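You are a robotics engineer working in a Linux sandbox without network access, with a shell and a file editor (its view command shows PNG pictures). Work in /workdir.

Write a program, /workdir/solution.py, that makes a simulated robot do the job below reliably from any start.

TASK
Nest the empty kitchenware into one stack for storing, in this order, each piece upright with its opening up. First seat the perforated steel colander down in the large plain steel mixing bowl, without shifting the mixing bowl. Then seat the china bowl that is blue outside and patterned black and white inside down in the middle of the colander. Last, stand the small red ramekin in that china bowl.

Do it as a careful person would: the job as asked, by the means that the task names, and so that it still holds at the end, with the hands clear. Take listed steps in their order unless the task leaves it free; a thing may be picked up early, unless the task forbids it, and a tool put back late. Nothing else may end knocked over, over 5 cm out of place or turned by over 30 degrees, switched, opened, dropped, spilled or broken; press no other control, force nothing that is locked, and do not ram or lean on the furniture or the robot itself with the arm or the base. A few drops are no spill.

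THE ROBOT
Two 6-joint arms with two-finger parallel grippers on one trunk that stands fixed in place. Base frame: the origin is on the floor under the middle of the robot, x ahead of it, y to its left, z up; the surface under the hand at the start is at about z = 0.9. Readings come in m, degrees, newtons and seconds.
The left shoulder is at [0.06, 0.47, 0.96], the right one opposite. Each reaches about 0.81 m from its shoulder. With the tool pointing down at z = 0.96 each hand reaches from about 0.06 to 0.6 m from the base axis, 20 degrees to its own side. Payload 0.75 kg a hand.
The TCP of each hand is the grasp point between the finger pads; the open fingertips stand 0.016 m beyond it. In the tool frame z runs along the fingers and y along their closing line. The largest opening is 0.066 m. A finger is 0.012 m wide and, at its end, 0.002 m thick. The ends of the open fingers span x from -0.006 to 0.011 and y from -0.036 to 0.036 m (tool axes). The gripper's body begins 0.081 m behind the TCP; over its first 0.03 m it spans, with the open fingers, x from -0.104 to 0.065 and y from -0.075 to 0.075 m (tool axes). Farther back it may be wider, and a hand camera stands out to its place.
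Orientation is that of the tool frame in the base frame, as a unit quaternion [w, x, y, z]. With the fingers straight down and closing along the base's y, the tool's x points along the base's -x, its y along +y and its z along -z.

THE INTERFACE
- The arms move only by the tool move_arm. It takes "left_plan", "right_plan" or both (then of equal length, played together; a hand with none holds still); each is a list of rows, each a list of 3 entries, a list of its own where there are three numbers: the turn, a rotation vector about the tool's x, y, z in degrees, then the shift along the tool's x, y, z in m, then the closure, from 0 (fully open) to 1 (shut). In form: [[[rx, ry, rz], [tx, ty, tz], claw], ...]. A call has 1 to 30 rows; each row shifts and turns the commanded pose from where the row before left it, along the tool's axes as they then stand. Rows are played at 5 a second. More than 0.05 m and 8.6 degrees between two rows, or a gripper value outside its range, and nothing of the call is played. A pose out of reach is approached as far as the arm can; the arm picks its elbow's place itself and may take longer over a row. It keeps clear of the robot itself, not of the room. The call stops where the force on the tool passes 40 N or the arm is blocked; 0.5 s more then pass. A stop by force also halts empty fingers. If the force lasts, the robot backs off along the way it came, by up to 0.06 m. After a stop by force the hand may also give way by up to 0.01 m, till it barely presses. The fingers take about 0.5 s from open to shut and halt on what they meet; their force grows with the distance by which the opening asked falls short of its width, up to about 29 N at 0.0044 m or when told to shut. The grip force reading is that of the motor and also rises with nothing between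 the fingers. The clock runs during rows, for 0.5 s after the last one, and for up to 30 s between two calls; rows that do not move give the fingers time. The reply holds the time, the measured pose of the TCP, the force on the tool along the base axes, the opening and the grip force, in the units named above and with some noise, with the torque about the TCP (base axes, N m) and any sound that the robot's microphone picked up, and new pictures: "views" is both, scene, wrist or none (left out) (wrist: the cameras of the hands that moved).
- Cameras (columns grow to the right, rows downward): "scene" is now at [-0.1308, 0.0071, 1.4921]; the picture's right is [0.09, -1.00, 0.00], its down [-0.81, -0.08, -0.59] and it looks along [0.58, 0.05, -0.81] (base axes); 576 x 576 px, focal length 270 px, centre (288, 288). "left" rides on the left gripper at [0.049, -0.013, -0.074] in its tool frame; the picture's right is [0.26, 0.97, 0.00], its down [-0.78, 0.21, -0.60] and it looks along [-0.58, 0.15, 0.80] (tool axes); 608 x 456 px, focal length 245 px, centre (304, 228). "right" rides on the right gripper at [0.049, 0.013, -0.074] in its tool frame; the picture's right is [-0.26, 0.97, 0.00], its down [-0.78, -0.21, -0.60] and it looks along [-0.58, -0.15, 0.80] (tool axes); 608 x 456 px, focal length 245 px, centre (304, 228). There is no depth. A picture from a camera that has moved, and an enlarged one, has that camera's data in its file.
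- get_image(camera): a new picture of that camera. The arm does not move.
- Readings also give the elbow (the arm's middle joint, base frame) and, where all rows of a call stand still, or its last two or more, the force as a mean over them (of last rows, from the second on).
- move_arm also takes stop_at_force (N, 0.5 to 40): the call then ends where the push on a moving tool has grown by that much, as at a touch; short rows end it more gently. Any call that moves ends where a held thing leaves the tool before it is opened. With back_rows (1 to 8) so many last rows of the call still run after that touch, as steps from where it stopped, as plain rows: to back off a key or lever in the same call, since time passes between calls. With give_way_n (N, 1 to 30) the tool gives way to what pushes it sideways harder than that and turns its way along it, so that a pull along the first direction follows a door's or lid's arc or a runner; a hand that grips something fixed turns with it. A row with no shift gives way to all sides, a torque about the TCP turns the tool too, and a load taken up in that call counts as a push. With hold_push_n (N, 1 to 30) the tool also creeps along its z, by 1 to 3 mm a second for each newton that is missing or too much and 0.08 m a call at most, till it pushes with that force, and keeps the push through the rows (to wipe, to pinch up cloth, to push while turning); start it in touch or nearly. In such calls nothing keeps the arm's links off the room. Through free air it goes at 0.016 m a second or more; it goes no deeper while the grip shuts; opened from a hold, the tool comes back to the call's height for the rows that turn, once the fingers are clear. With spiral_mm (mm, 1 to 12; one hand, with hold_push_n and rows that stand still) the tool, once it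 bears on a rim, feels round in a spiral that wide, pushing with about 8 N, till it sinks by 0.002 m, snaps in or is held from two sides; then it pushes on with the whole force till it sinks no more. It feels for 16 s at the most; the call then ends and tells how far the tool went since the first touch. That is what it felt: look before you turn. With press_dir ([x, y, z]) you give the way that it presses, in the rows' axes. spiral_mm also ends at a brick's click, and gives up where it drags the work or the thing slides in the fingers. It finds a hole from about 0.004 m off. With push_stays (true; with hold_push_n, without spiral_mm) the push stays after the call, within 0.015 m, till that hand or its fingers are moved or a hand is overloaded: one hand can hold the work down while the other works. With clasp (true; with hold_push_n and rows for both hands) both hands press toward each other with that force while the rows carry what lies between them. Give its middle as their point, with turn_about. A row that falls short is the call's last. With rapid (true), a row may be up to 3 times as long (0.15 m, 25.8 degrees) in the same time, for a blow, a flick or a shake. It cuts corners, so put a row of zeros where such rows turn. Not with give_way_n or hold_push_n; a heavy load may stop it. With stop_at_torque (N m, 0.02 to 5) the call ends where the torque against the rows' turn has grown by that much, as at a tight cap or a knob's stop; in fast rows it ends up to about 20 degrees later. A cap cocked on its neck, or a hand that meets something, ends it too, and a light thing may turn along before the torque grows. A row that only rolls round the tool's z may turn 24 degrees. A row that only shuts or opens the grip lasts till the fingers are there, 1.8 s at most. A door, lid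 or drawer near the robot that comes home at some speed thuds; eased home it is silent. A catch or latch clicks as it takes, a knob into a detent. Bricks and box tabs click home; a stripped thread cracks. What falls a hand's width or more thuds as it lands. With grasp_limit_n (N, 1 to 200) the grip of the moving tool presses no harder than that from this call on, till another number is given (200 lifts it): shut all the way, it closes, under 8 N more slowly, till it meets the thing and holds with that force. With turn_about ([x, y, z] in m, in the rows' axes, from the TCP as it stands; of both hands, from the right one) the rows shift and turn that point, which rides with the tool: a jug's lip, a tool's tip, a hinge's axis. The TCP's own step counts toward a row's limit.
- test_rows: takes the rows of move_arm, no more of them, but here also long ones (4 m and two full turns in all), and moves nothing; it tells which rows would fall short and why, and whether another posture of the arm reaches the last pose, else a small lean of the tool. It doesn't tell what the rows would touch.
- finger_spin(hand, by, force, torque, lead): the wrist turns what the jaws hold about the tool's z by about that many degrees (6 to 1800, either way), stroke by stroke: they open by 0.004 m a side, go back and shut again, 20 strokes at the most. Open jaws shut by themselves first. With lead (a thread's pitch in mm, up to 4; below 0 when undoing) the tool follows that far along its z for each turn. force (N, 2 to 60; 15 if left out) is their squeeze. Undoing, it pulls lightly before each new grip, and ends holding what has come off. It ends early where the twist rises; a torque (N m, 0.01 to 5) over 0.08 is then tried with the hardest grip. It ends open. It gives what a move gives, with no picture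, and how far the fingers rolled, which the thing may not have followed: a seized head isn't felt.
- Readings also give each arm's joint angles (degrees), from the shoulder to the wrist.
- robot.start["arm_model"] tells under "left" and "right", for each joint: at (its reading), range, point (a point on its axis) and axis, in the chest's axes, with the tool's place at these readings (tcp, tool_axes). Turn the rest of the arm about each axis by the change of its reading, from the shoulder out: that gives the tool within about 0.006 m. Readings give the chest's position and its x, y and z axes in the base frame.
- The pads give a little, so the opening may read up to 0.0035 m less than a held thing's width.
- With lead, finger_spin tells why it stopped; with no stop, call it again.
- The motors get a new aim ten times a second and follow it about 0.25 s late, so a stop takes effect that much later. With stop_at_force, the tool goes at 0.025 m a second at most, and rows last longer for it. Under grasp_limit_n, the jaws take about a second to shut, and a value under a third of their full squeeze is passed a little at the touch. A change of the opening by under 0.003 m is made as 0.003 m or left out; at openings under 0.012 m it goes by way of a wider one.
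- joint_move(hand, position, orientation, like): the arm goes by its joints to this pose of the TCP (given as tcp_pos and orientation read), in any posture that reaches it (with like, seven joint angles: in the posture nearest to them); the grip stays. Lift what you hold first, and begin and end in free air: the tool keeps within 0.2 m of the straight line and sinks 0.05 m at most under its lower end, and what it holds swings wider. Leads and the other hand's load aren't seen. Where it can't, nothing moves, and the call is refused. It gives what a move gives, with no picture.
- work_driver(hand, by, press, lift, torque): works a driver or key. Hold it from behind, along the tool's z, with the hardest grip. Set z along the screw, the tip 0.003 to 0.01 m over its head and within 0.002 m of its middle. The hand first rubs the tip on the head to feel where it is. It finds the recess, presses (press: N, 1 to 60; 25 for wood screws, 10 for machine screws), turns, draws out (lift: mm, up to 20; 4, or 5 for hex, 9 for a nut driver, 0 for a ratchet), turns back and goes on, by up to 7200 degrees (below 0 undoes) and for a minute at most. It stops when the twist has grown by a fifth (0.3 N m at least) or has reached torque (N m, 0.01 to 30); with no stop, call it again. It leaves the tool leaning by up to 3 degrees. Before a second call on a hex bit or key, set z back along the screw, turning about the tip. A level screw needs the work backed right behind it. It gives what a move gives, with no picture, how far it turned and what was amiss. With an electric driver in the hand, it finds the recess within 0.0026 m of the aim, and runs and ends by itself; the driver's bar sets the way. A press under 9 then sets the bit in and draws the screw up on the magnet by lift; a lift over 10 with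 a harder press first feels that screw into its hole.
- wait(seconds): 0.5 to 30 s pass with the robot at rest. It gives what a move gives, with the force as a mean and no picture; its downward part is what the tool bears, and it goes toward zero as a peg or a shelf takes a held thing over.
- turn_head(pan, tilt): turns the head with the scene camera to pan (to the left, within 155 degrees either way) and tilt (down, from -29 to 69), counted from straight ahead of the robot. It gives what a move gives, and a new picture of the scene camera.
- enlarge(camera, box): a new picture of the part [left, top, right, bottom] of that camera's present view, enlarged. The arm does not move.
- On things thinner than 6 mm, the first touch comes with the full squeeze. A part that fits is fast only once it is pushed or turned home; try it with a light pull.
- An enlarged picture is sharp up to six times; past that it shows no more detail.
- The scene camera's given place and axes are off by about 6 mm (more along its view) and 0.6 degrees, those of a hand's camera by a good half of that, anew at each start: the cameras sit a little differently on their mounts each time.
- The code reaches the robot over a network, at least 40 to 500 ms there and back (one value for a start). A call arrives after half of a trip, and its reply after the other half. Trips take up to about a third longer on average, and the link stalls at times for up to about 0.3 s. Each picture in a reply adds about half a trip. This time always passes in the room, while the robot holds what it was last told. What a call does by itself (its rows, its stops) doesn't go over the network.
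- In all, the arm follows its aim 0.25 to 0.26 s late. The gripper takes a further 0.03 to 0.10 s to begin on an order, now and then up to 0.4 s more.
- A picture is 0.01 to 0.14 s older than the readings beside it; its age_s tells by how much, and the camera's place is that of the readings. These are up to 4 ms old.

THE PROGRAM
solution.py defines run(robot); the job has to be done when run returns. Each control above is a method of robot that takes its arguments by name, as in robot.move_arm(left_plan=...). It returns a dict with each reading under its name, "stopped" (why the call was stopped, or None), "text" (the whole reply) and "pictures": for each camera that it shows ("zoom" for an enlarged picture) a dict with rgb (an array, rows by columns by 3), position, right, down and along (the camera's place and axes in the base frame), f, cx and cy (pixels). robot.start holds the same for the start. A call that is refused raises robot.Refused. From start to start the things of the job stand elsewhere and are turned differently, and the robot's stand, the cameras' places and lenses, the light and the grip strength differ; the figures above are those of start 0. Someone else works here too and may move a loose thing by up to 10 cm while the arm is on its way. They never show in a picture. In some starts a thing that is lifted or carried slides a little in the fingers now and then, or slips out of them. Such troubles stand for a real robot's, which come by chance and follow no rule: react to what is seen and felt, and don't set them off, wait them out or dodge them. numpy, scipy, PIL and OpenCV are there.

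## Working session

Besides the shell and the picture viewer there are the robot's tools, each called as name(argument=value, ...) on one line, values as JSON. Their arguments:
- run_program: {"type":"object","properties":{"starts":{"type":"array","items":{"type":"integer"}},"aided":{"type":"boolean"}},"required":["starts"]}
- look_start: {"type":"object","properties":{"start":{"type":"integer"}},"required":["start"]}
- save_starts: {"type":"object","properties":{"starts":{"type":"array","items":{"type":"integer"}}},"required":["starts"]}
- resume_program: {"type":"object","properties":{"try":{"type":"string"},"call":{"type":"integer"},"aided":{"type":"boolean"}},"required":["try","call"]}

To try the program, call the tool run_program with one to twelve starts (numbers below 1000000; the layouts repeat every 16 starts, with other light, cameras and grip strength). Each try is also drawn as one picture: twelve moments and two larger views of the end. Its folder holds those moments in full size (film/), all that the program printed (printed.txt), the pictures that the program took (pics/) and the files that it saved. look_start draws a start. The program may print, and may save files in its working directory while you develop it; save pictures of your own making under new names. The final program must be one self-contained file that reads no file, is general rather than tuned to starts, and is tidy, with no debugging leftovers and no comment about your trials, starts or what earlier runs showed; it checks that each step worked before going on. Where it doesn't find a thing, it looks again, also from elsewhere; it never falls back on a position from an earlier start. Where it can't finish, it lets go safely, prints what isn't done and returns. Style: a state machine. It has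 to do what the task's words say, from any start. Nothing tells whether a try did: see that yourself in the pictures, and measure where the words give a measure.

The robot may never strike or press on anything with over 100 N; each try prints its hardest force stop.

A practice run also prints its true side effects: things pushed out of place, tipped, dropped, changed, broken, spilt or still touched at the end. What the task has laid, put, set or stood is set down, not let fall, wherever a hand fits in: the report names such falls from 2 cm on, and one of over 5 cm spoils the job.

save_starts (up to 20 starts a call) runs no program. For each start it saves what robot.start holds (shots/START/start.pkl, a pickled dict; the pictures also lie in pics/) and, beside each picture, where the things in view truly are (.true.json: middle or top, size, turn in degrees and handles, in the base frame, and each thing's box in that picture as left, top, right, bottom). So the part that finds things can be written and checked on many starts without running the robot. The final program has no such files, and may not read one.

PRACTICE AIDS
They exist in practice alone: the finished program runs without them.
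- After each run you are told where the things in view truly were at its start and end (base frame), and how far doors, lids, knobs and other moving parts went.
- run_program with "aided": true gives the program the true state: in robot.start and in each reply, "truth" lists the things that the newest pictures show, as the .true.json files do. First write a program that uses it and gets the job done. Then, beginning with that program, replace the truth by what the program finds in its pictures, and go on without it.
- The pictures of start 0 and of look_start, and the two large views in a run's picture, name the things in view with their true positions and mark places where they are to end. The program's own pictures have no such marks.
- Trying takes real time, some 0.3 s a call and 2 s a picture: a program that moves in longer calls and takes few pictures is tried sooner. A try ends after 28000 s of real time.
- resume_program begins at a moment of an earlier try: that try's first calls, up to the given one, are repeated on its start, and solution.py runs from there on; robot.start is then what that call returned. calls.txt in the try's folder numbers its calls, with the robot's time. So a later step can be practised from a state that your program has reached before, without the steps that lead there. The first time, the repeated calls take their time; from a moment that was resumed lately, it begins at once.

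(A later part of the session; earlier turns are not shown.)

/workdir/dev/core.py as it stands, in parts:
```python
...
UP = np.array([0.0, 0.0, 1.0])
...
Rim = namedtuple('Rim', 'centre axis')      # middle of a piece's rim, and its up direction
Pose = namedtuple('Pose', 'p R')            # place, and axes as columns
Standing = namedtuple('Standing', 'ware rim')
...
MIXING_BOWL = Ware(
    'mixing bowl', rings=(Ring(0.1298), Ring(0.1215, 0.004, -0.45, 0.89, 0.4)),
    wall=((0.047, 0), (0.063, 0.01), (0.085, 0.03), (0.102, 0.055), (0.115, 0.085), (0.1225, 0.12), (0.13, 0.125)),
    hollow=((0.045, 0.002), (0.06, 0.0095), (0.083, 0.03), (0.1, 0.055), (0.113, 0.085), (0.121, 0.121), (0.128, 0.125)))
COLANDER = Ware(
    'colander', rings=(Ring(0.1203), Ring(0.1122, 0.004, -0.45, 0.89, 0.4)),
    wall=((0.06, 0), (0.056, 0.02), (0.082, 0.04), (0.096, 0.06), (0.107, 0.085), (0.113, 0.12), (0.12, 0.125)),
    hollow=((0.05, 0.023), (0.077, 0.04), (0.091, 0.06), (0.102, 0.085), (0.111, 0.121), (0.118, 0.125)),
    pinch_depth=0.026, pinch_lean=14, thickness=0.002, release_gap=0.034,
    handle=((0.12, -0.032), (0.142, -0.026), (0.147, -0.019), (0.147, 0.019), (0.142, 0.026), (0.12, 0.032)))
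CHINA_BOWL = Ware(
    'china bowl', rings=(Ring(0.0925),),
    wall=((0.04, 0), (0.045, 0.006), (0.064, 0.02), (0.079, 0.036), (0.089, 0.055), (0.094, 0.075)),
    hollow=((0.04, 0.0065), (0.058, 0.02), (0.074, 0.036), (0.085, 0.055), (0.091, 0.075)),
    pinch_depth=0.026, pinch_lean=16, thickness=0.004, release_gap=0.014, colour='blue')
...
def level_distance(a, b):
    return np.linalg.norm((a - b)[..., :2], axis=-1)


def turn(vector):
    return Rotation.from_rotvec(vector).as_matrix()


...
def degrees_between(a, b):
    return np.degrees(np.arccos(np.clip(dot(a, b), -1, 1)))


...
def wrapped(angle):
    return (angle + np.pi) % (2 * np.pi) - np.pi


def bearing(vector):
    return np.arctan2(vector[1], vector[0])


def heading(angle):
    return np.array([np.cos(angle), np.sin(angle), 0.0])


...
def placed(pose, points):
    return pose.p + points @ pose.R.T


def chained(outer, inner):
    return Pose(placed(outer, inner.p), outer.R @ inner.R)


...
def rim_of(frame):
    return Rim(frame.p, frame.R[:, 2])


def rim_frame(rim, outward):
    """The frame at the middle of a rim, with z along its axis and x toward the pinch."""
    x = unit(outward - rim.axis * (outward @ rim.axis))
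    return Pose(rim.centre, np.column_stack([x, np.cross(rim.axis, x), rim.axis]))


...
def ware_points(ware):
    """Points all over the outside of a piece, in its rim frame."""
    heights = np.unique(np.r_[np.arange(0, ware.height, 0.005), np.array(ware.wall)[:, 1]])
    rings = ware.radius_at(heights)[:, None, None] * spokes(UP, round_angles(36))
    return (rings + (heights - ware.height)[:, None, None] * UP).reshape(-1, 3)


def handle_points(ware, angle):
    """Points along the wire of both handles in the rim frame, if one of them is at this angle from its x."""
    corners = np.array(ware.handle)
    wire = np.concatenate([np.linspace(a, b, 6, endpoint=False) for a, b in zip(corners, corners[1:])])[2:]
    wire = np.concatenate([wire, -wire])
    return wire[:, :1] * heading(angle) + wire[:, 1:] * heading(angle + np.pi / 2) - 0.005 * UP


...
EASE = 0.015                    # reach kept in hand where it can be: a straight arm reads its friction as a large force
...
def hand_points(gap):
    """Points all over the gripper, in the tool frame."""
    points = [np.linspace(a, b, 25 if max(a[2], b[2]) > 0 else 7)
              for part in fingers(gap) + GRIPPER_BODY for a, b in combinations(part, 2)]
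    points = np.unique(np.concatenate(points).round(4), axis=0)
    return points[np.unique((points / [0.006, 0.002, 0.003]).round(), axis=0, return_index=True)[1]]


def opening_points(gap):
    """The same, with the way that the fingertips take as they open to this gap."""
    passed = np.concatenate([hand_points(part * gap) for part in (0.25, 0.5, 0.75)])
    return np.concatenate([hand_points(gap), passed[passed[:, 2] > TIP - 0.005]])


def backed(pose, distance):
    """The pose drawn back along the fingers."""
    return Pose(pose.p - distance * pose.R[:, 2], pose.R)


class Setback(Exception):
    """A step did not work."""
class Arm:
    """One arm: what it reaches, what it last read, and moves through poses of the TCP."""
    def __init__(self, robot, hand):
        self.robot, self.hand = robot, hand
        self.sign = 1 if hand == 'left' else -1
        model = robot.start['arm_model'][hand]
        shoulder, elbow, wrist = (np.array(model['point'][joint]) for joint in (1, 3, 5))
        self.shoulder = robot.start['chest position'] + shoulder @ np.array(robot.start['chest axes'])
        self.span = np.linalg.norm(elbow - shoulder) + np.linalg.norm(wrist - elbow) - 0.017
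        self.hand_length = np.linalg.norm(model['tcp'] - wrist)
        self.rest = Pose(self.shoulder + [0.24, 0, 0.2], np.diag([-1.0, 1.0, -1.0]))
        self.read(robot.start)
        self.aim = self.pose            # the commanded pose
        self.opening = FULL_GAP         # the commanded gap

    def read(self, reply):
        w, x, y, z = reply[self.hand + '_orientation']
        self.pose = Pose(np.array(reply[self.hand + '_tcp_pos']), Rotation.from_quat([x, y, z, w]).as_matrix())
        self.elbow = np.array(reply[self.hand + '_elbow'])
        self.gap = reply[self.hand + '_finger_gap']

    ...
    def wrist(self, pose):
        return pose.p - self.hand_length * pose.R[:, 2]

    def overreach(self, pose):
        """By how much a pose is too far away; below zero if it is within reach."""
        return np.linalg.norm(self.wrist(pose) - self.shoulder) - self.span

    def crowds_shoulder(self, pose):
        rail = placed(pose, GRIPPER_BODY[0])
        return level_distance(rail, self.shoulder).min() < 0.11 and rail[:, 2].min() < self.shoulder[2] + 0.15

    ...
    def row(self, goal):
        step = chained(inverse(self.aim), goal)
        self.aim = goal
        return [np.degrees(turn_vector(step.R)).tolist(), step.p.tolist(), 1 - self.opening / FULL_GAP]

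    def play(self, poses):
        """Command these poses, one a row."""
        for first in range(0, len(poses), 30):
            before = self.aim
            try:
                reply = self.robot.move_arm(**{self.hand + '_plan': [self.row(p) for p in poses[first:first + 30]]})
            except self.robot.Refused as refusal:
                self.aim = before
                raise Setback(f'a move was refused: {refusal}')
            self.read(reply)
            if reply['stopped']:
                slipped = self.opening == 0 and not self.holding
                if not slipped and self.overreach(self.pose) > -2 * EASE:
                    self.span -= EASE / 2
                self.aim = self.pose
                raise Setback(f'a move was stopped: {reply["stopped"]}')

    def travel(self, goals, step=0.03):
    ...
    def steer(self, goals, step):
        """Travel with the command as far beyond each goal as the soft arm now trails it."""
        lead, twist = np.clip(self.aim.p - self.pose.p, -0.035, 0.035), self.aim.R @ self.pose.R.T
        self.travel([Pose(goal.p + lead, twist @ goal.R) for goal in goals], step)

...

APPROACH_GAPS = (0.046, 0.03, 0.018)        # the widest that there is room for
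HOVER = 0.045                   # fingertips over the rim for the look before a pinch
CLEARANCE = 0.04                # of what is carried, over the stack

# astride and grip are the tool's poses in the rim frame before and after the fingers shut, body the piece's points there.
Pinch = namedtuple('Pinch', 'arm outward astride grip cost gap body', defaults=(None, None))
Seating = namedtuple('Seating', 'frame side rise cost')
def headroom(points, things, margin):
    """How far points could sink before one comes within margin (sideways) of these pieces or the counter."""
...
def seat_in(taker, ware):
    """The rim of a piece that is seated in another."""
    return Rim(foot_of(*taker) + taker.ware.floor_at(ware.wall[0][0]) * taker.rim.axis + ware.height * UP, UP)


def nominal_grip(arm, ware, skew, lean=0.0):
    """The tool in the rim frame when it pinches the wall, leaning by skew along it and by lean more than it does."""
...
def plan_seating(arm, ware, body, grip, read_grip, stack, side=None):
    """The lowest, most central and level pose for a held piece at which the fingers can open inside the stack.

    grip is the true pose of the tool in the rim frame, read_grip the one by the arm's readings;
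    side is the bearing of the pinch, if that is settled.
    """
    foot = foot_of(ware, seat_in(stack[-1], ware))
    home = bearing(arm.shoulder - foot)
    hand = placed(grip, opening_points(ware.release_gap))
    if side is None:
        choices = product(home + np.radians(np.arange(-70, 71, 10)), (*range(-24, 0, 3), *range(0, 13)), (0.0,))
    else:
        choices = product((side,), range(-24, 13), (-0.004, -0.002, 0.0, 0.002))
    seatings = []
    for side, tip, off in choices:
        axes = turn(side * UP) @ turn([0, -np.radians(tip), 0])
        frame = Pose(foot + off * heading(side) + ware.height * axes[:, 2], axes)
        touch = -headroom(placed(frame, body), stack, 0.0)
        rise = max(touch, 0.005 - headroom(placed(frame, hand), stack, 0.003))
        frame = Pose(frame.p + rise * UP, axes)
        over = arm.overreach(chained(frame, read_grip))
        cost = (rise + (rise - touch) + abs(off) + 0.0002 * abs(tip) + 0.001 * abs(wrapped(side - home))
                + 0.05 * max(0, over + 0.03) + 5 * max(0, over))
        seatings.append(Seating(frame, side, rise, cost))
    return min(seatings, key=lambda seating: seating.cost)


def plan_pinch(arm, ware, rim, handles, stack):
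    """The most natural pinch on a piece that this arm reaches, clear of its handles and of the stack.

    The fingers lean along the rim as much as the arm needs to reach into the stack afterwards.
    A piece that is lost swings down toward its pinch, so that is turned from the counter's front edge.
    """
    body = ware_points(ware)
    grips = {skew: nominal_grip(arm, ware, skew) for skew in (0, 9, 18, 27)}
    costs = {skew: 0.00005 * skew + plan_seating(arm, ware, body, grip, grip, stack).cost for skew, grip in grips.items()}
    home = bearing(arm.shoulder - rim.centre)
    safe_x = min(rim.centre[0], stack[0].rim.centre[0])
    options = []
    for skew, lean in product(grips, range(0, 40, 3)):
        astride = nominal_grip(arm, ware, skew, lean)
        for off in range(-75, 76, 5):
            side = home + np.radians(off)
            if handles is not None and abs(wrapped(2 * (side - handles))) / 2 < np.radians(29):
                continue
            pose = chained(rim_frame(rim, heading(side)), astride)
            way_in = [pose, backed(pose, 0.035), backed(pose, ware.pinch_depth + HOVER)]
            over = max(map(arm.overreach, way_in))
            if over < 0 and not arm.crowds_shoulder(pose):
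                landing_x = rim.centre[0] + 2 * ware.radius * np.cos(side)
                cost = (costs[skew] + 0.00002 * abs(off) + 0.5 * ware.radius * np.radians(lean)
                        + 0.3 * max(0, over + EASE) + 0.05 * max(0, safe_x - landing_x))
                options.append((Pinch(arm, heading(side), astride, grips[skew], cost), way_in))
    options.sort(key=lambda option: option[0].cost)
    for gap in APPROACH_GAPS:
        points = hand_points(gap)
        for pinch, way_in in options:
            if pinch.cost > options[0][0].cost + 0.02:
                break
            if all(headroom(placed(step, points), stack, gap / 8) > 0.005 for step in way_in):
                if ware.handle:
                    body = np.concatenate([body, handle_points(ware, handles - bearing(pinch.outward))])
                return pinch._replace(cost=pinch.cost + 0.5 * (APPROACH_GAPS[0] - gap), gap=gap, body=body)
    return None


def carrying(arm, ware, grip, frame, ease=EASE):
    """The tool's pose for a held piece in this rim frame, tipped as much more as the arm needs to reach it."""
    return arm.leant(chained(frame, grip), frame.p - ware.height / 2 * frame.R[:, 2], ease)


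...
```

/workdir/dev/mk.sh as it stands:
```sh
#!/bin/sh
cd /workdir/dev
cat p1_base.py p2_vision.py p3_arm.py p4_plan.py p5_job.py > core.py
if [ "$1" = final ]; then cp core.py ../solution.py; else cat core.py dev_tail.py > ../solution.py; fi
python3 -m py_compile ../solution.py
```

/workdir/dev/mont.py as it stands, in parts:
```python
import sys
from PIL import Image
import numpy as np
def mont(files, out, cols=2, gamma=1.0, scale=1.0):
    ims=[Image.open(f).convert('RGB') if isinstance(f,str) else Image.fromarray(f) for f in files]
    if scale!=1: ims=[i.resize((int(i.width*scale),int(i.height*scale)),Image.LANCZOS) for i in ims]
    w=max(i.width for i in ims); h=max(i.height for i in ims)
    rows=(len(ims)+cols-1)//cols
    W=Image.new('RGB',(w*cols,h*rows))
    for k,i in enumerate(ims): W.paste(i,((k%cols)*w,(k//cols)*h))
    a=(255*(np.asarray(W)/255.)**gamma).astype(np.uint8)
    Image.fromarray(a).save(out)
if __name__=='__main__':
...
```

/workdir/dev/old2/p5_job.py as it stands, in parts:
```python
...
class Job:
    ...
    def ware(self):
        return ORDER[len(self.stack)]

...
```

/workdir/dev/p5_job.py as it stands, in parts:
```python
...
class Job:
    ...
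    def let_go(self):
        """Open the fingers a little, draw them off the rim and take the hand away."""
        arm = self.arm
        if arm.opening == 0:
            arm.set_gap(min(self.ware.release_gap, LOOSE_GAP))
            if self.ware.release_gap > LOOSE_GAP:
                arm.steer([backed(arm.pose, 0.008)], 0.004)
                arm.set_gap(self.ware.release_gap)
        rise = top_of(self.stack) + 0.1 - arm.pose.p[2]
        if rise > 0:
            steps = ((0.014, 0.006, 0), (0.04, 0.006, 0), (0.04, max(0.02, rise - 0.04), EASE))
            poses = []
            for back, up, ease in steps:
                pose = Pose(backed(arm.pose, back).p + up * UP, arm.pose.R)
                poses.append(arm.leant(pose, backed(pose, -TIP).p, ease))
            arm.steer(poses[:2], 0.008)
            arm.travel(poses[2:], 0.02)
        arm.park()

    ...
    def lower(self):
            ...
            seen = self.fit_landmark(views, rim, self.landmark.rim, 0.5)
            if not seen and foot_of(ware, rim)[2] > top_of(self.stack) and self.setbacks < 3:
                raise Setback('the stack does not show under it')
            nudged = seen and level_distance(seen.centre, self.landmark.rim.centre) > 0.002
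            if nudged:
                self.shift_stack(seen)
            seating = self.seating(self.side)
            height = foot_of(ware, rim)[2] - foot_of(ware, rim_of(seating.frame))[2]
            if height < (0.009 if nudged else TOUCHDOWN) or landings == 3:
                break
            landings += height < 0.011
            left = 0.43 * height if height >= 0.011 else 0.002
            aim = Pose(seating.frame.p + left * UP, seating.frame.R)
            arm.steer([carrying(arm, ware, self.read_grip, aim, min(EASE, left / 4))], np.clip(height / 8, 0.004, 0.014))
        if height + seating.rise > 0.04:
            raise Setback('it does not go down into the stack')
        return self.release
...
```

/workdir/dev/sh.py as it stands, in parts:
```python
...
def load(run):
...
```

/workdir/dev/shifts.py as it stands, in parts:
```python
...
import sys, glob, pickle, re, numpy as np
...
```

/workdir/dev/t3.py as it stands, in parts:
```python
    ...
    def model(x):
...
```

```bash
cd /workdir/dev && python3 - <<'E'
import pickle,numpy as np,glob,re,collections
for d in sorted(glob.glob('/workdir/runs/0*_start*')):
    try: L=pickle.load(open(d+'/log.pkl','rb'))['log']
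    except Exception: continue
    for i,x in enumerate(L):
        for l in x['text'].split('\n'):
            if 'leant' in l: print(d[-11:],i,l,x['left_tcp_pos'],x['left_elbow'])
E
python3 t20.py col 10; python3 rel.py col 10; python3 shifts.py 10; grep -h -A1 "== lift china" ../runs/0{07,08,09,10}_start*/dev.txt | grep -o "gap=[0-9.]*" | cut -c5- | sort -n | tr '\n' ' '; echo;  grep -h -A1 "== grasp china" ../runs/0{07,08,09,10}_start*/dev.txt | grep -o "gap=[0-9.]*" | cut -c5- | sort -n | tr '\n' ' '
```

```text
009_start17 17 the left upper arm leant on something, up to 7 N [0.3161, 0.3057, 1.1655] [0.0361, 0.4851, 1.2641]
start2   t5> 5 r -3 z 75 m  0 | t5> 6 r  1 z 18 m -1 | t5> 5 r -0 z 10 m  0
start4   t5> 5 r -2 z 29 m  0 | t5> 4 r -3 z 16 m  0 | t5> 4 r -2 z 15 m  0 | t5> 5 r  2 z 13 m  0
start6   t5> 4 r  1 z 21 m  0 | t5> 5 r  2 z 11 m  0 | t5> 4 r  2 z 10 m  0 | t5> 4 r  1 z  9 m  0
start17  t5> 4 r -3 z 70 m  0 | t5> 6 r  1 z 24 m  0 | t5> 4 r -0 z  7 m -1
start19  t6> 5 r  4 z 37 m  0 | t6> 6 r  2 z 25 m  0 | t6> 5 r -4 z 24 m  0 | t6> 4 r -3 z 14 m  0
start22  t5> 4 r -7 z 81 m  0 | t5> 4 r  1 z 37 m  0 | t5> 5 r  0 z 18 m  0 | t5> 4 r  0 z  9 m -1
start29  t5> 7 r  4 z 60 m  0 | t5> 4 r  0 z 10 m -1
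start39  t5> 4 r -6 z 65 m  0 | t4> 4 r  3 z 27 m  0 | t4> 3 r -4 z 14 m  0 | t4> 2 r -0 z  4 m -4
start46  t6> 2 r  0 z 70 m  0 | t6> 6 r  0 z 39 m  0 | t6> 6 r -0 z 26 m  0 | t6> 6 r  4 z 10 m -3
start47  t4> 9 r  9 z 53 m  0 | t4> 5 r  1 z  8 m -2
10_start2 col t 5 | h  0, -1 p  4, -7 t 2 m -1 t0 | h  2,  8 p  4, -7 t 2 m -1 t1 | h  2,  8 p  6, -8 t 2 m  0 t0 | h  8, 55 p  6, -8 t 2 m  0 t0 | h 11, 87 p  6, -8 t 2 m  0 t0
10_start4 col t 5 | h -0,  0 p  2,-11 t 3 m -1 t0 | h  1,  3 p  2,-11 t 3 m -1 t0 | h  1,  6 p  2,-11 t 3 m -1 t0 | h  8, 42 p  2,-11 t 3 m -1 t0 | h 11, 79 p  2,-11 t 3 m -1 t0
10_start6 col t 4 | h  0, -0 p  3, -7 t 2 m -1 t0 | h  1, -0 p  3, -7 t 2 m -1 t0 | h -1,  0 p  6, -6 t 2 m  2 t1 | h  5, 31 p  7, -7 t 2 m  3 t0 | h  4, 71 p  7, -7 t 2 m  3 t0
0_start17 col t 4 | h  0,  2 p  7, -6 t 3 m  1 t0 | h  2,  8 p  7, -6 t 3 m  1 t0 | h  2, 10 p  7, -6 t 3 m  1 t0 | h 10, 54 p  7, -6 t 3 m  1 t0 | h 12, 77 p  7, -6 t 3 m  1 t0
0_start19 col t 4 | h  0, -1 p  6,-11 t 2 m -2 t1 | h  2,  1 p  6,-12 t 2 m -1 t0 | h  2,  3 p  8,-12 t 2 m  0 t0 | h 13, 62 p  9,-12 t 3 m  1 t0 | h  9, 71 p  9,-12 t 3 m  1 t0
0_start22 col t 4 | h  1,  0 p  6, -5 t 3 m  0 t0 | h  3, -1 p  6, -6 t 3 m  0 t0 | h  2, -0 p  9, -5 t 2 m  3 t1 | h  7, 34 p  9, -6 t 3 m  3 t0 | h  5, 69 p  9, -6 t 3 m  3 t0
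0_start29 col t 4 | h  0,  5 p  4, -6 t 3 m  0 t1 | h  3,  9 p  4, -6 t 3 m  1 t0 | h  3, 11 p  7, -8 t 2 m  1 t0 | h 10, 56 p  7, -8 t 2 m  1 t0 | h 13, 79 p  7, -8 t 2 m  1 t0
0_start39 col t 2 | h -0,  0 p  5, -2 t 1 m  3 t1 | h -0,  1 p  6, -3 t 2 m  4 t0 | h -0,  2 p 11, -2 t 3 m  9 t1 | h  9, 39 p 13, -3 t 3 m 12 t0 | h  4, 70 p 13, -3 t 3 m 12 t0
0_start46 col t 6 | h -1,  1 p  4, -4 t 4 m  1 t0 | h  2,  3 p  6, -6 t 4 m  2 t0 | h  2,  7 p 11, -7 t 5 m  7 t0 | h 11, 54 p 12, -8 t 3 m  7 t0 | h 10, 86 p 12, -8 t 3 m  7 t0
0_start47 col t 5 | h  0,  5 p  3, -4 t 3 m  0 t0 | h  3,  9 p  4, -5 t 4 m  0 t0 | h  3, 12 p  6, -7 t 3 m  1 t0 | h 15, 56 p  6, -7 t 3 m  1 t0 | h 17, 77 p  6, -7 t 3 m  1 t0
start2 1: 
start4 1: 
start6 3: rel-col#47 [-3  0] low-chi#97 [2 2]
start17 0: 
start19 1: 
start22 3: rel-col#41 [-4  0]
start29 0: 
start39 8: low-col#33 [ 3 -3] rel-col#41 [-11   5]
start46 4: low-col#32 [ 2 -2] rel-col#40 [-7  3]
start47 1: low-col#27 [ 0 -2]
0.0 2.2 3.6 6.5 6.5 6.6 6.8 6.8 6.9 7.0 7.2 7.3 7.3 7.4 7.4 7.4 7.4 7.4 7.4 7.5 7.5 7.6 7.6 7.6 7.7 7.7 7.7 7.8 7.8 8.1 8.3 8.4 8.4 8.6 8.6 8.6 8.6 8.7 8.7 8.8 9.0 
0.0 0.0 2.3 6.8 6.8 6.9 7.0 7.2 7.3 7.3 7.4 7.6 7.6 7.6 7.8 7.8 7.8 7.8 7.9 8.0 8.1 8.1 8.2 8.2 8.2 8.3 8.3 8.4 8.5 8.5 8.5 8.5 8.6 8.6 8.6 8.6 8.7 8.9 9.0 9.3 9.4 9.4 9.5 
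```

```bash
cd /workdir/dev && python3 fv.py 3 0.7 10_29:50,52,53,62
```

```text
(no output)
```

View /workdir/pics/a.png

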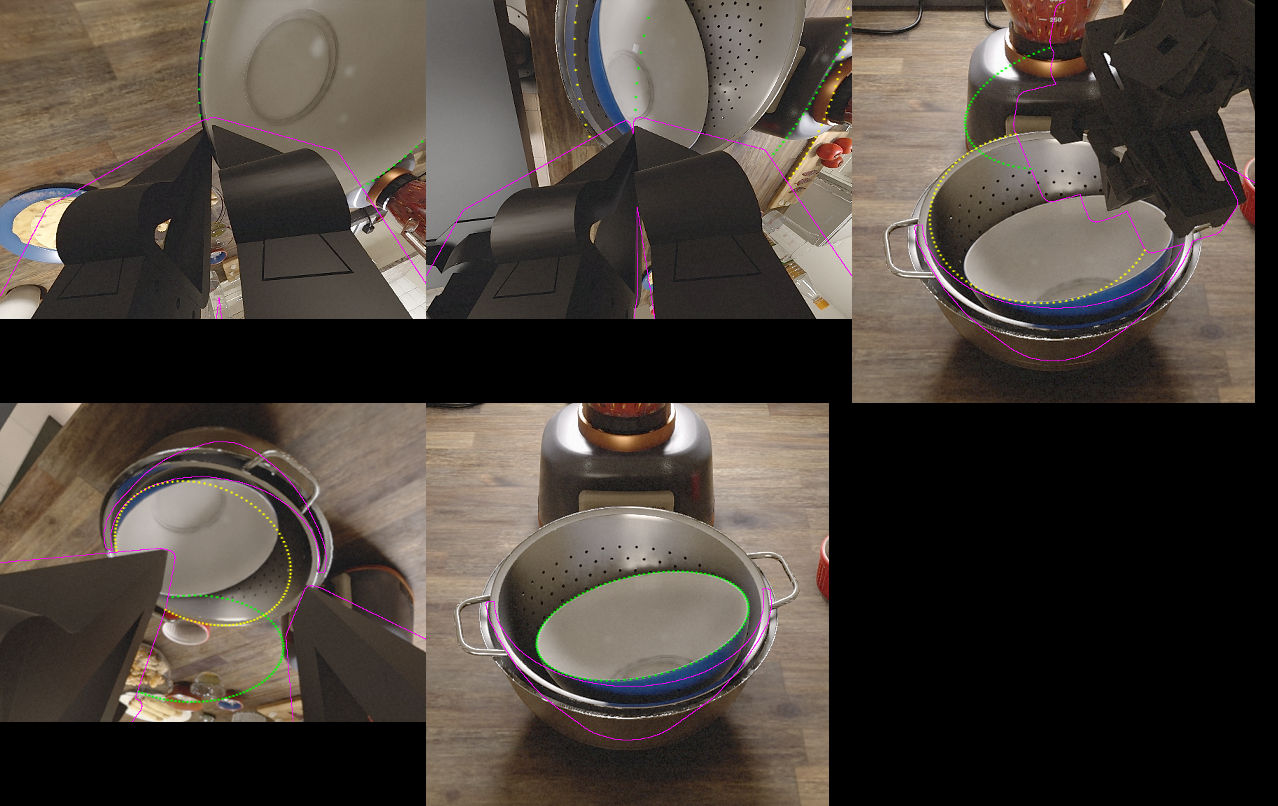

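```bash
cd /workdir/dev && sed -n '/== lower ramekin/,/== inspect/p' ../runs/010_start46/dev.txt | grep -v "fit col" | cut -c1-175; python3 t20.py chi 10; sed -n '/== lower china/,/== inspect/p' ../runs/010_start47/dev.txt | grep -v "fit col" | tail -12 | cut -c1-175
```

```text
== lower ramekin t=195.4
   #111 fit ram sl s=0.88 move=[ -1.6 -10.   -2.4] axis=[-17.1 -17.1] err=[-0.1 -3.2 -0.8] true=[ 493.  -11. 1105.] tilt 23
      plan_seating side -30 tip -9 foot [ 1.9  0.6 18.1] now [  6.5  -4.3 124. ] grip [r 43 d 17 [ 2. 19.]] read [r 39 d 17 [-0. 17.]]
   #113 r t=200.3 p=[ 449.1  -18.3 1038.8] lag=[  3.8  -0.9 -15.6] F=32 gap=4.3 over=-16 
   #114 fit ram sl s=0.88 move=[-1.1 -0.3  0.5] axis=[-14.9  -9.8] err=[ 0.7 -2.5 -0.7] true=[ 489.   -2. 1031.] tilt 15
      plan_seating side -30 tip -10 foot [ 3.8  1.2 17.8] now [ 0.5  1.9 49.3] grip [r 42 d 18 [ 2. 18.]] read [r 38 d 17 [-0. 17.]]
   #116 r t=204.3 p=[ 450.5  -17.4 1016.2] lag=[  3.   -1.8 -13.9] F=33 gap=4.3 over=-7 
   #117 fit ram sl s=0.86 move=[-0.5 -0.1  0.3] axis=[-11.6  -5.1] err=[-0.2 -3.9 -0.8] true=[ 490.   -1. 1006.] tilt 11
      plan_seating side -30 tip -8 foot [ 1.9  0.6 17.3] now [ 1.2  0.3 24.2] grip [r 41 d 19 [ 4. 19.]] read [r 38 d 19 [ 1. 17.]]
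   #119 r t=208.1 p=[ 449.6  -14.8 1003.1] lag=[  1.1  -0.2 -15.6] F=35 gap=4.3 over=-1 
   #120 fit ram sl s=0.77 move=[ 1.  -0.2  0.1] axis=[-8.7 -3. ] err=[ 0.2 -3.8 -1. ] true=[489.   1. 991.] tilt 8
      plan_seating side -30 tip -8 foot [ 3.8  1.2 18. ] now [-2.5  0.9  8. ] grip [r 42 d 19 [ 4. 19.]] read [r 39 d 19 [ 1. 18.]]
   #122 r t=211.7 p=[453.4 -15.9 998.4] lag=[  1.8  -0.4 -14.7] F=33 gap=4.3 over=-1 
   #123 fit ram sl s=0.79 move=[ 0.4 -0.   0.1] axis=[-8.2 -3. ] err=[ 1.2 -3.6 -1. ] true=[492.   0. 986.] tilt 8
      plan_seating side -30 tip -7 foot [ 0.   0.  18.8] now [5.1 1.2 2.2] grip [r 43 d 19 [ 4. 20.]] read [r 39 d 19 [ 1. 18.]]
== release ramekin t=211.7
   #125 r t=215.7 p=[ 454.5  -15.4 1000.6] lag=[  2.9   0.1 -12.5] F=31 gap=18.3 over=-1 
   #126 r t=218.2 p=[ 452.7  -26.6 1020.5] lag=[  4.    3.4 -35.7] F=20 gap=18.3 over=-0 
   #127 r t=220.4 p=[ 454.1  -26.4 1104.8] lag=[  5.1   6.5 -30.7] F=34 gap=18.3 over=-15 
   #128 r t=224.1 p=[ 305.6 -466.5 1151.8] lag=[ 5.4  3.5 -8.3] F=15 gap=18.3 over=-123 
== inspect ramekin t=224.1
start2   t11>10 r -3 z 71 m  0 | t11>11 r -1 z 43 m  0 | t11>11 r -0 z 20 m  0 | t11>11 r -1 z 18 m -1
start4   t7> 5 r -3 z 67 m  0 | t7> 6 r -1 z 41 m  0 | t7> 7 r  1 z 18 m  0
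start6   t11>11 r  1 z 66 m  0 | t11>11 r -4 z 45 m  0 | t10>13 r  5 z 20 m  0 | t11>10 r  1 z 10 m -3
start17  t10>11 r  0 z 30 m  0 | t10>10 r -2 z 16 m  0 | t11>10 r -0 z 11 m  0 | t10>10 r  2 z 10 m  0
start19  t11>10 r  0 z 78 m  0 | t11>11 r  1 z 30 m  0 | t11>11 r  0 z 12 m  0 | t10>10 r -0 z  6 m -1
start22  
start29  
start39  t11>11 r -2 z 70 m  0 | t11>11 r -1 z 30 m  0 | t11>12 r  1 z 16 m  0 | t11> 9 r -0 z  8 m -1
start46  t12> 9 r -2 z 59 m  0 | t12>12 r  1 z 34 m  0 | t12>12 r -1 z 22 m  0 | t12>12 r -0 z 11 m -1
start47  t10> 9 r  0 z 16 m  0 | t10> 9 r -0 z 14 m  0 | t10> 9 r  1 z 15 m  0 | t10> 9 r -1 z 20 m  0
   #68 r t=101.3 p=[ 343.9 -122.8 1034.6] lag=[  0.1  -1.9 -11.9] F=15 gap=7.4 over=-80 
   #69 fit chi sl s=0.96 move=[0.1 0.1 0.5] axis=[4.1 8.5] err=[-12.3   8.4   0.4] true=[400. -47. 986.] tilt 9
      plan_seating side 10 tip 10 foot [0.  0.  9.1] now [-0.3 -1.3  5.9] grip [r 89 d 25 [16.  1.]] read [r 102 d 21 [17.  4.]]
   #71 r t=103.9 p=[ 344.1 -121.5 1038.5] lag=[-0.8 -2.4 -4.8] F=20 gap=7.4 over=-79 
   #72 fit chi sl s=0.95 move=[-0.   0.2 -0.2] axis=[3.8 8.2] err=[-12.9   9.1  -0.1] true=[401. -46. 991.] tilt 9
      plan_seating side 10 tip 10 foot [0.  0.  9.1] now [ 0.3  0.7 10.4] grip [r 89 d 25 [16.  1.]] read [r 102 d 21 [17.  4.]]
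== release china bowl t=103.9
   #74 r t=107.2 p=[ 344.2 -120.7 1039.7] lag=[-0.7 -1.6 -3.6] F=5 gap=14.4 over=-79 
   #75 r t=109.6 p=[ 343.7 -125.1 1082.7] lag=[-1.   0.  -6.1] F=12 gap=14.4 over=-56 
   #76 r t=111.4 p=[ 343.  -128.7 1146.2] lag=[-1.  -2.   0.6] F=24 gap=14.4 over=-19 
   #77 r t=114.3 p=[ 306.1 -471.  1155.7] lag=[ 6.2 -1.1 -4.3] F=13 gap=14.4 over=-123 
== inspect china bowl t=114.3
```

```bash
cd /workdir/dev && cat > t23.py <<'E'
from tools import *
import types, dataclasses
from core import *
np.set_printoptions(precision=1)
s=pickle.load(open('/workdir/shots/13/start.pkl','rb')); rob=types.SimpleNamespace(start=s); arm=Arm(rob,'right')
mb=Standing(MIXING_BOWL,Rim(np.array([.4,0,1.025]),UP)); co=Standing(COLANDER,seat_in(mb,COLANDER)); stack=[mb,co]
def rest(th,side,off):
    ax=turn(side*UP)@turn([0,-np.radians(th),0])
    fr=Pose(np.array([.4,0,1.1])+off*heading(side)+CHINA_BOWL.height/2*ax[:,2],ax)
    return Pose(fr.p-headroom(placed(fr,ware_points(CHINA_BOWL)),stack,0)*UP,ax)
side=np.radians(-140)
for th in (8,12,15,19,25,32):
    print(th,[(round(o*1000),round((rest(th,side,o).p[2]-.0375*np.cos(np.radians(th)))*1000)) for o in np.arange(.01,.046,.005)])
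for th,off in ((10,.021),(14,.026),(19,.032),(25,.037)):
    fr=rest(th,side,off); rim=rim_of(fr); print('tilt',th,'high rim',placed(fr,np.array([.094,0,0]))*1000-[400,0,0])
    for depth in (.026,.016,.011):
        w=dataclasses.replace(CHINA_BOWL,pinch_depth=depth)
        for gap,inw in ((.018,0),(.018,.003),(.03,0)):
            pts=hand_points(gap); row=[]
            for d in (0,30,60,90,120,150,180):
                best=-1
                for lean in range(-30,31,5):
                    g=nominal_grip(arm,w,0,lean); g=Pose(g.p-[inw,0,0],g.R)
                    pose=chained(rim_frame(rim,heading(side+np.radians(d))),g)
                    h=min(headroom(placed(p,pts),stack,.001) for p in (pose,backed(pose,.015),backed(pose,.035)))
                    if h>best: best,bl=h,lean
                row.append(f'{best*1000:4.0f}({bl:3d})')
            print('  ',depth,gap,inw,' '.join(row))
E
python3 t23.py
```

```text
8 [(10, 975), (15, 975), (20, 980), (25, 1000), (30, 1013), (35, 1023), (40, 1029), (45, 1038)]
12 [(10, 977), (15, 977), (20, 977), (25, 985), (30, 1003), (35, 1017), (40, 1024), (45, 1034)]
15 [(10, 979), (15, 979), (20, 979), (25, 979), (30, 994), (35, 1013), (40, 1020), (45, 1031)]
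19 [(10, 981), (15, 981), (20, 981), (25, 981), (30, 983), (35, 1003), (40, 1014), (45, 1026)]
25 [(10, 983), (15, 983), (20, 983), (25, 983), (30, 983), (35, 983), (40, 1001), (45, 1017)]
32 [(10, 985), (15, 985), (20, 985), (25, 985), (30, 985), (35, 985), (40, 986), (45, 1002)]
tilt 10 high rim [ -82.   -68.8 1029.6]
   0.026 0.018 0  -27(-30)  -29(-30)  -30(  5)  -19(-25)    1(-25)   11(-30)   14(-30)
   0.026 0.018 0.003  -26(-30)  -27( 15)  -26(-15)   -7(-25)    9(-25)   16(-30)   19(-25)
   0.026 0.03 0  -24(-30)  -26(-30)  -34(-30)  -36(-10)  -14(-30)    1(-30)    6(-30)
   0.016 0.018 0  -17(-30)  -19(-30)  -22(-30)   -8(-30)    9(-30)   19(-30)   21(-30)
   0.016 0.018 0.003  -16(-30)  -17(-30)  -16(-25)    3(-30)   16(-25)   23(-30)   26(-30)
   0.016 0.03 0  -14(-30)  -17(-30)  -24(-30)  -28(-30)   -6(-30)    8(-30)   13(-30)
   0.011 0.018 0  -11(-30)  -13(-30)  -17(-30)   -3(-30)   14(-30)   23(-30)   25(-30)
   0.011 0.018 0.003  -10(-30)  -12(-30)  -10(-30)    9(-30)   21(-30)   27(-30)   29(-30)
   0.011 0.03 0   -9(-30)  -12(-30)  -19(-30)  -23(-30)   -2(-30)   11(-30)   16(-30)
tilt 14 high rim [ -82.8  -69.5 1040. ]
   0.026 0.018 0  -16(-30)  -20(-30)  -25( 10)  -17(-25)    5(-30)   15(-30)   19(-30)
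   0.026 0.018 0.003  -16(-30)  -19(-30)  -21(  0)   -6(-25)   12(-25)   20(-30)   23(-30)
   0.026 0.03 0  -12(-30)  -16(-30)  -26(-30)  -34( -5)   -9(-30)    6(-30)    7(-30)
   0.016 0.018 0   -6(-30)   -9(-30)  -16(-30)   -6(-30)   13(-30)   22(-30)   25(-30)
   0.016 0.018 0.003   -6(-30)   -8(-30)  -14(-15)    5(-30)   20(-30)   27(-30)   30(-30)
   0.016 0.03 0   -2(-30)   -6(-30)  -17(-30)  -24(-30)   -2(-30)   10(-30)   11(-30)
   0.011 0.018 0   -1(-30)   -4(-30)  -11(-30)   -1(-30)   17(-30)   25(-30)   28(-30)
   0.011 0.018 0.003   -0(-30)   -3(-30)   -8(-30)   11(-30)   24(-30)   30(-30)   33(-30)
   0.011 0.03 0    3(-30)   -2(-30)  -12(-30)  -19(-30)    2(-30)   12(-30)   13(-30)
tilt 19 high rim [ -83.2  -69.9 1057. ]
   0.026 0.018 0    2(-30)   -3(-30)  -14(-30)  -12(-25)   13(-30)   24(-30)   26(-30)
   0.026 0.018 0.003    2(-30)   -4(-30)  -12( 10)   -1(-25)   20(-30)   29(-30)   27(-30)
   0.026 0.03 0    7(-30)    1(-30)  -13(-30)  -26(-10)   -0(-30)    9(-30)    9(-30)
   0.016 0.018 0   12(-30)    6(-30)   -4(-30)   -0(-30)   21(-30)   28(-30)   30(-30)
   0.016 0.018 0.003   11(-30)    7(-30)   -3(-30)   11(-30)   28(-30)   35(-30)   36(-30)
   0.016 0.03 0   16(-30)   10(-30)   -3(-30)  -17(-30)    7(-30)   11(-30)   12(-30)
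   0.011 0.018 0   16(-30)   11(-30)    1(-30)    6(-30)   25(-30)   28(-30)   28(-30)
   0.011 0.018 0.003   17(-30)   12(-30)    3(-30)   18(-30)   32(-30)   38(-30)   39(-30)
   0.011 0.03 0   21(-30)   15(-30)    1(-30)  -12(-30)   10(-30)   13(-30)   13(-30)
tilt 25 high rim [ -81.5  -68.4 1065.1]
   0.026 0.018 0   11(-30)    5(-30)  -11(-30)  -15(-20)    6(-30)   12(-30)    7(-30)
   0.026 0.018 0.003   11(-30)    4(-30)   -9( 10)   -4(-20)    7(-30)   13(-30)    9(-30)
   0.026 0.03 0   17(-30)    9(-30)   -9(-30)  -27( -5)   -4(-30)   -2(-30)   -1(-30)
   0.016 0.018 0   21(-30)   14(-30)   -1(-30)   -3(-30)   15(-30)   15(-30)   15(-30)
   0.016 0.018 0.003   21(-30)   14(-30)    0(-30)    8(-30)   16(-30)   22(-30)   18(-30)
   0.016 0.03 0   26(-30)   18(-30)    0(-30)  -18(-30)    3(-30)   -1(-30)   -2(-30)
   0.011 0.018 0   26(-30)   19(-30)    4(-30)    4(-30)   18(-30)   12(-30)   12(-30)
   0.011 0.018 0.003   26(-30)   20(-30)    5(-30)   15(-30)   20(-30)   23(-30)   22(-30)
   0.011 0.03 0   31(-30)   23(-30)    5(-30)  -13(-30)    6(-30)   -0(-30)   -1(-30)
```

```bash
cd /workdir/dev && python3 - <<'E'
def sub(fn,a,b,c=1):
    s=open(fn).read(); assert s.count(a)>=1,(fn,a); assert c!=1 or s.count(a)==1,(fn,a,s.count(a)); open(fn,'w').write(s.replace(a,b))
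f='p3_arm.py'
sub(f,'''        self.span = np.linalg.norm(elbow - shoulder) + np.linalg.norm(wrist - elbow) - 0.017
        self.hand_length = np.linalg.norm(model['tcp'] - wrist)
''','''        self.upper_length, self.fore_length = np.linalg.norm(elbow - shoulder), np.linalg.norm(wrist - elbow)
        self.hand_length = np.linalg.norm(model['tcp'] - wrist)
        self.most_bend, self.most_roll = (np.radians(model['range'][joint][1]) for joint in (5, 6))
        self.reserve = 0.017            # kept from the ends of the reach
''')
sub(f,'''    def overreach(self, pose):
        """By how much a pose is too far away; below zero if it is within reach."""
        return np.linalg.norm(self.wrist(pose) - self.shoulder) - self.span
''','''    def forearm(self, pose):
        """The direction of the forearm for this pose, with the elbow up."""
        line = self.wrist(pose) - self.shoulder
        distance = np.linalg.norm(line)
        cosine = (distance ** 2 + self.fore_length ** 2 - self.upper_length ** 2) / (2 * distance * self.fore_length)
        return turn(np.arccos(min(cosine, 1)) * heading(bearing(line) + np.pi / 2)) @ line / distance

    def overreach(self, pose):
        """By how much a pose is too far away or bends the wrist too far; below zero if it is within reach."""
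        stretch = np.linalg.norm(self.wrist(pose) - self.shoulder) - self.upper_length - self.fore_length
        bend = np.arccos(self.forearm(pose) @ pose.R[:, 2]) - self.most_bend
        return max(stretch, bend * self.hand_length) + self.reserve

    def roll(self, pose):
        """How far the hand is rolled about its fingers, as a share of what the wrist allows."""
        hinge = np.cross(self.forearm(pose), pose.R[:, 2]) @ pose.R
        return abs(np.arctan2(hinge[0], hinge[1])) / self.most_roll
''')
sub(f,'''            if reply['stopped']:
                slipped = self.opening == 0 and not self.holding
                if not slipped and self.overreach(self.pose) > -2 * EASE:
                    self.span -= EASE / 2
                self.aim = self.pose
                raise Setback(f'a move was stopped: {reply["stopped"]}')
''','''            if reply['stopped'] or 'out of reach' in reply['text']:
                slipped = self.opening == 0 and not self.holding
                if not slipped and self.overreach(self.pose) > -2 * EASE:
                    self.reserve += EASE / 2
                self.aim = self.pose
                raise Setback(f'a move ended early: {reply["stopped"] or "out of reach"}')
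''')
f='p4_plan.py'
sub(f,'''CLEARANCE = 0.04                # of what is carried, over the stack
''','''CLEARANCE = 0.04                # of what is carried, over the stack
MOST_ROLL = 0.85                # of what the wrist allows
''')
sub(f,'''    hand = placed(grip, opening_points(ware.release_gap))
''','''    hand = placed(grip, opening_points(ware.release_gap))
    berth = 0.008 if stack[-1].ware is MIXING_BOWL else 0.005
''')
sub(f,"rise = max(touch, 0.005 - headroom","rise = max(touch, berth - headroom")
sub(f,'''        over = arm.overreach(chained(frame, read_grip))
        cost = (rise + (rise - touch) + abs(off) + 0.0002 * abs(tip) + 0.001 * abs(wrapped(side - home))
                + 0.05 * max(0, over + 0.03) + 5 * max(0, over))
''','''        pose = chained(frame, read_grip)
        over = arm.overreach(pose)
        cost = (rise + (rise - touch) + abs(off) + 0.0002 * abs(tip) + 0.003 * abs(wrapped(side - home))
                + 0.05 * max(0, over + 0.03) + 5 * max(0, over) + max(0, arm.roll(pose) - MOST_ROLL))
''')
s=open(f).read(); i=s.index('    home = bearing(arm.shoulder - rim.centre)\n    safe_x'); j=s.index('def carrying')
s=s[:i]+'''    home = bearing(arm.shoulder - rim.centre)
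    safe_x = min(rim.centre[0], stack[0].rim.centre[0])
    in_stack = level_distance(rim.centre, stack[0].rim.centre) < stack[0].ware.radius
    options = []
    for skew, lean in product(grips, range(-30 if in_stack else 0, 40, 3)):
        astride = nominal_grip(arm, ware, skew, lean)
        for off in range(-75, 76, 5):
            side = home + np.radians(off)
            if handles is not None and abs(wrapped(2 * (side - handles))) / 2 < np.radians(29):
                continue
            pose = chained(rim_frame(rim, heading(side)), astride)
            way_in = [pose, backed(pose, 0.035), backed(pose, ware.pinch_depth + HOVER)]
            over, roll = max(map(arm.overreach, way_in)), arm.roll(pose)
            if over < 0 and roll < MOST_ROLL and not arm.crowds_shoulder(pose):
                landing_x = rim.centre[0] + 2 * ware.radius * np.cos(side)
                cost = (costs[skew] + 0.00002 * abs(off) + 0.002 * roll + 0.5 * ware.radius * np.radians(abs(lean))
                        + 0.3 * max(0, over + EASE) + 0.05 * max(0, safe_x - landing_x))
                options += [(Pinch(arm, heading(side), astride, grips[skew], cost + narrowing, gap), way_in)
                            for gap, narrowing in APPROACH_GAPS.items()]
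    hands = {gap: hand_points(gap) for gap in APPROACH_GAPS}
    for pinch, way_in in sorted(options, key=lambda option: option[0].cost):
        if all(headroom(placed(step, hands[pinch.gap]), stack, pinch.gap / 8) > 0.005 for step in way_in):
            if ware.handle:
                body = np.concatenate([body, handle_points(ware, handles - bearing(pinch.outward))])
            return pinch._replace(body=body)
    return None


'''+s[j:]
open(f,'w').write(s)
sub(f,"APPROACH_GAPS = (0.046, 0.03, 0.018)        # the widest that there is room for","APPROACH_GAPS = {0.046: 0.0, 0.03: 0.015, 0.018: 0.025}     # of the fingers, each with its cost")
sub(f,"'arm outward astride grip cost gap body', defaults=(None, None))","'arm outward astride grip cost gap body', defaults=(None,))")
f='p5_job.py'
sub(f,"arm.steer([backed(arm.pose, 0.008)], 0.004)","arm.steer([backed(arm.pose, 0.016)], 0.006)")
sub(f,"landings == 3","landings == 4")
E
./mk.sh; cat > t24.py <<'E'
from tools import *
import types,glob
from core import *
s=pickle.load(open('/workdir/shots/1/start.pkl','rb')); rob=types.SimpleNamespace(start=s); A={h:Arm(rob,h) for h in('left','right')}
E=[]
for d in glob.glob('/workdir/runs/010_start*'):
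    for x in pickle.load(open(d+'/log.pkl','rb'))['log']:
        if x['call']=='move_arm':
            h='left' if 'left_plan' in x['kw'] else 'right'; a=A[h]; a.read(x); J=x[h+'_joint angles']
            E.append((degrees_between(a.forearm(a.pose),a.pose.R[:,2])-J[5],a.roll(a.pose)*175-abs(J[6]),J[5],J[6],J[1],J[3],J[4]))
E=np.array(E); print(E.min(0),E.max(0))
E
python3 t24.py; python3 t8.py
```

```text
[ -0.2605  -0.2078  48.2    -22.6    -25.6     15.5    -23.7   ] [  1.7376   0.621  125.9    175.5     57.5    127.2     31.    ]
1629
 0 l off -35 lean 14 skew  -9 side   0 tip  6 dr  2 dz 10 top  0/ 0 | r off  60 lean 16 skew  -0 side   0 tip  8 dr  0 dz  7 top  0/ 8 | r off -10 lean  4 skew  18 side -20 tip -2 dr  0 dz  1 top  1/22 5.4
 1 l off -25 lean 14 skew  -9 side   0 tip  6 dr  2 dz 10 top  0/11 | r off  75 lean 16 skew  -0 side   0 tip  8 dr  0 dz  7 top  0/ 0 | r off   0 lean  4 skew  -0 side   0 tip  0 dr  0 dz  0 top  1/ 0 5.2
 2 l off -40 lean 14 skew  -9 side   0 tip  6 dr  2 dz 10 top  0/ 3 | r off  60 lean 15 skew  18 side -30 tip  9 dr  0 dz 13 top  2/10 | r off -20 lean 29 skew  18 side -40 tip -6 dr  0 dz 11 top 19/26 5.0
 3 l off -25 lean 14 skew  -9 side   0 tip  5 dr  0 dz 11 top  0/15 | r off  70 lean 16 skew  -0 side   0 tip  8 dr  0 dz  7 top  0/ 0 | r off   0 lean  4 skew  -0 side   0 tip  0 dr  0 dz  0 top  1/ 0 5.0
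 4 l off -60 lean 14 skew  -9 side   0 tip  6 dr  2 dz 10 top  4/ 0 | r off  50 lean 16 skew  -0 side   0 tip  8 dr  0 dz  7 top  0/ 7 | r off -40 lean  4 skew  18 side -20 tip -2 dr  0 dz  1 top  1/21 5.3
 5 l off -30 lean 14 skew  -9 side   0 tip  6 dr  2 dz 10 top  0/ 4 | r off  55 lean 16 skew  -0 side   0 tip  8 dr  0 dz  7 top  0/ 0 | r off   0 lean  4 skew  -0 side   0 tip  0 dr  0 dz  0 top  1/18 5.1
 6 l off -20 lean 13 skew -18 side  20 tip  5 dr  0 dz 11 top  0/15 | r off  75 lean 16 skew  -0 side   0 tip  8 dr  0 dz  7 top  0/ 0 | r off -10 lean 13 skew   9 side   0 tip  0 dr  0 dz  0 top  1/ 0 4.8
 7 l off -30 lean 12 skew -27 side  30 tip  5 dr  0 dz 11 top  5/15 | r off  75 lean 16 skew  -0 side   0 tip  8 dr  0 dz  7 top  0/ 0 | r off   0 lean 10 skew  -0 side   0 tip  0 dr  0 dz  0 top 25/ 0 4.8
 8 l off -25 lean 14 skew  -9 side   0 tip  6 dr  2 dz 10 top  0/11 | r off  75 lean 16 skew  -0 side   0 tip  8 dr  0 dz  7 top  0/ 0 | r off -15 lean 10 skew   9 side   0 tip  0 dr  0 dz  0 top  1/ 9 5.1
 9 l off -30 lean 14 skew  -9 side   0 tip  6 dr  2 dz 10 top  0/ 4 | r off  70 lean 16 skew  -0 side   0 tip  8 dr  0 dz  7 top  0/ 0 | r off   0 lean 19 skew  -0 side   0 tip  0 dr  0 dz  0 top  9/18 5.4
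10 l off -25 lean 14 skew  -9 side   0 tip  6 dr  2 dz 10 top  0/13 | r off  75 lean 16 skew  -0 side   0 tip  8 dr  0 dz  7 top  0/ 0 | r off -15 lean 13 skew   9 side   0 tip  0 dr  0 dz  0 top  1/ 0 5.2
11 l off -30 lean 14 skew  -9 side   0 tip  6 dr  2 dz 10 top  0/ 4 | r off  65 lean 16 skew  -0 side   0 tip  8 dr  0 dz  7 top  0/ 0 | r off -15 lean  4 skew   9 side   0 tip  0 dr  0 dz  0 top  1/18 5.1
12 l off -35 lean 14 skew  -9 side   0 tip  6 dr  2 dz 10 top  0/ 9 | r off  65 lean 16 skew  -0 side   0 tip  8 dr  0 dz  7 top  0/ 6 | r off -25 lean 15 skew  18 side -10 tip -2 dr  0 dz  1 top  4/22 5.1
13 l off -30 lean 14 skew  -9 side   0 tip  6 dr  2 dz 10 top  0/ 4 | r off  70 lean 16 skew  -0 side   0 tip  8 dr  0 dz  7 top  0/ 0 | r off   0 lean  4 skew  -0 side   0 tip  0 dr  0 dz  0 top  1/18 5.1
14 l off -35 lean 14 skew  -9 side   0 tip  6 dr  2 dz 10 top  0/14 | r off  65 lean 16 skew   9 side -20 tip  8 dr  0 dz  7 top  0/11 | r off -40 lean  7 skew  18 side -40 tip -4 dr -2 dz  4 top  1/24 5.0
15 l off -25 lean 14 skew  -9 side   0 tip  6 dr  2 dz 10 top  0/11 | r off  65 lean 16 skew  -0 side   0 tip  8 dr  0 dz  7 top  0/ 0 | r off   0 lean  4 skew  -0 side   0 tip  0 dr  0 dz  0 top  0/ 9 4.9
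```

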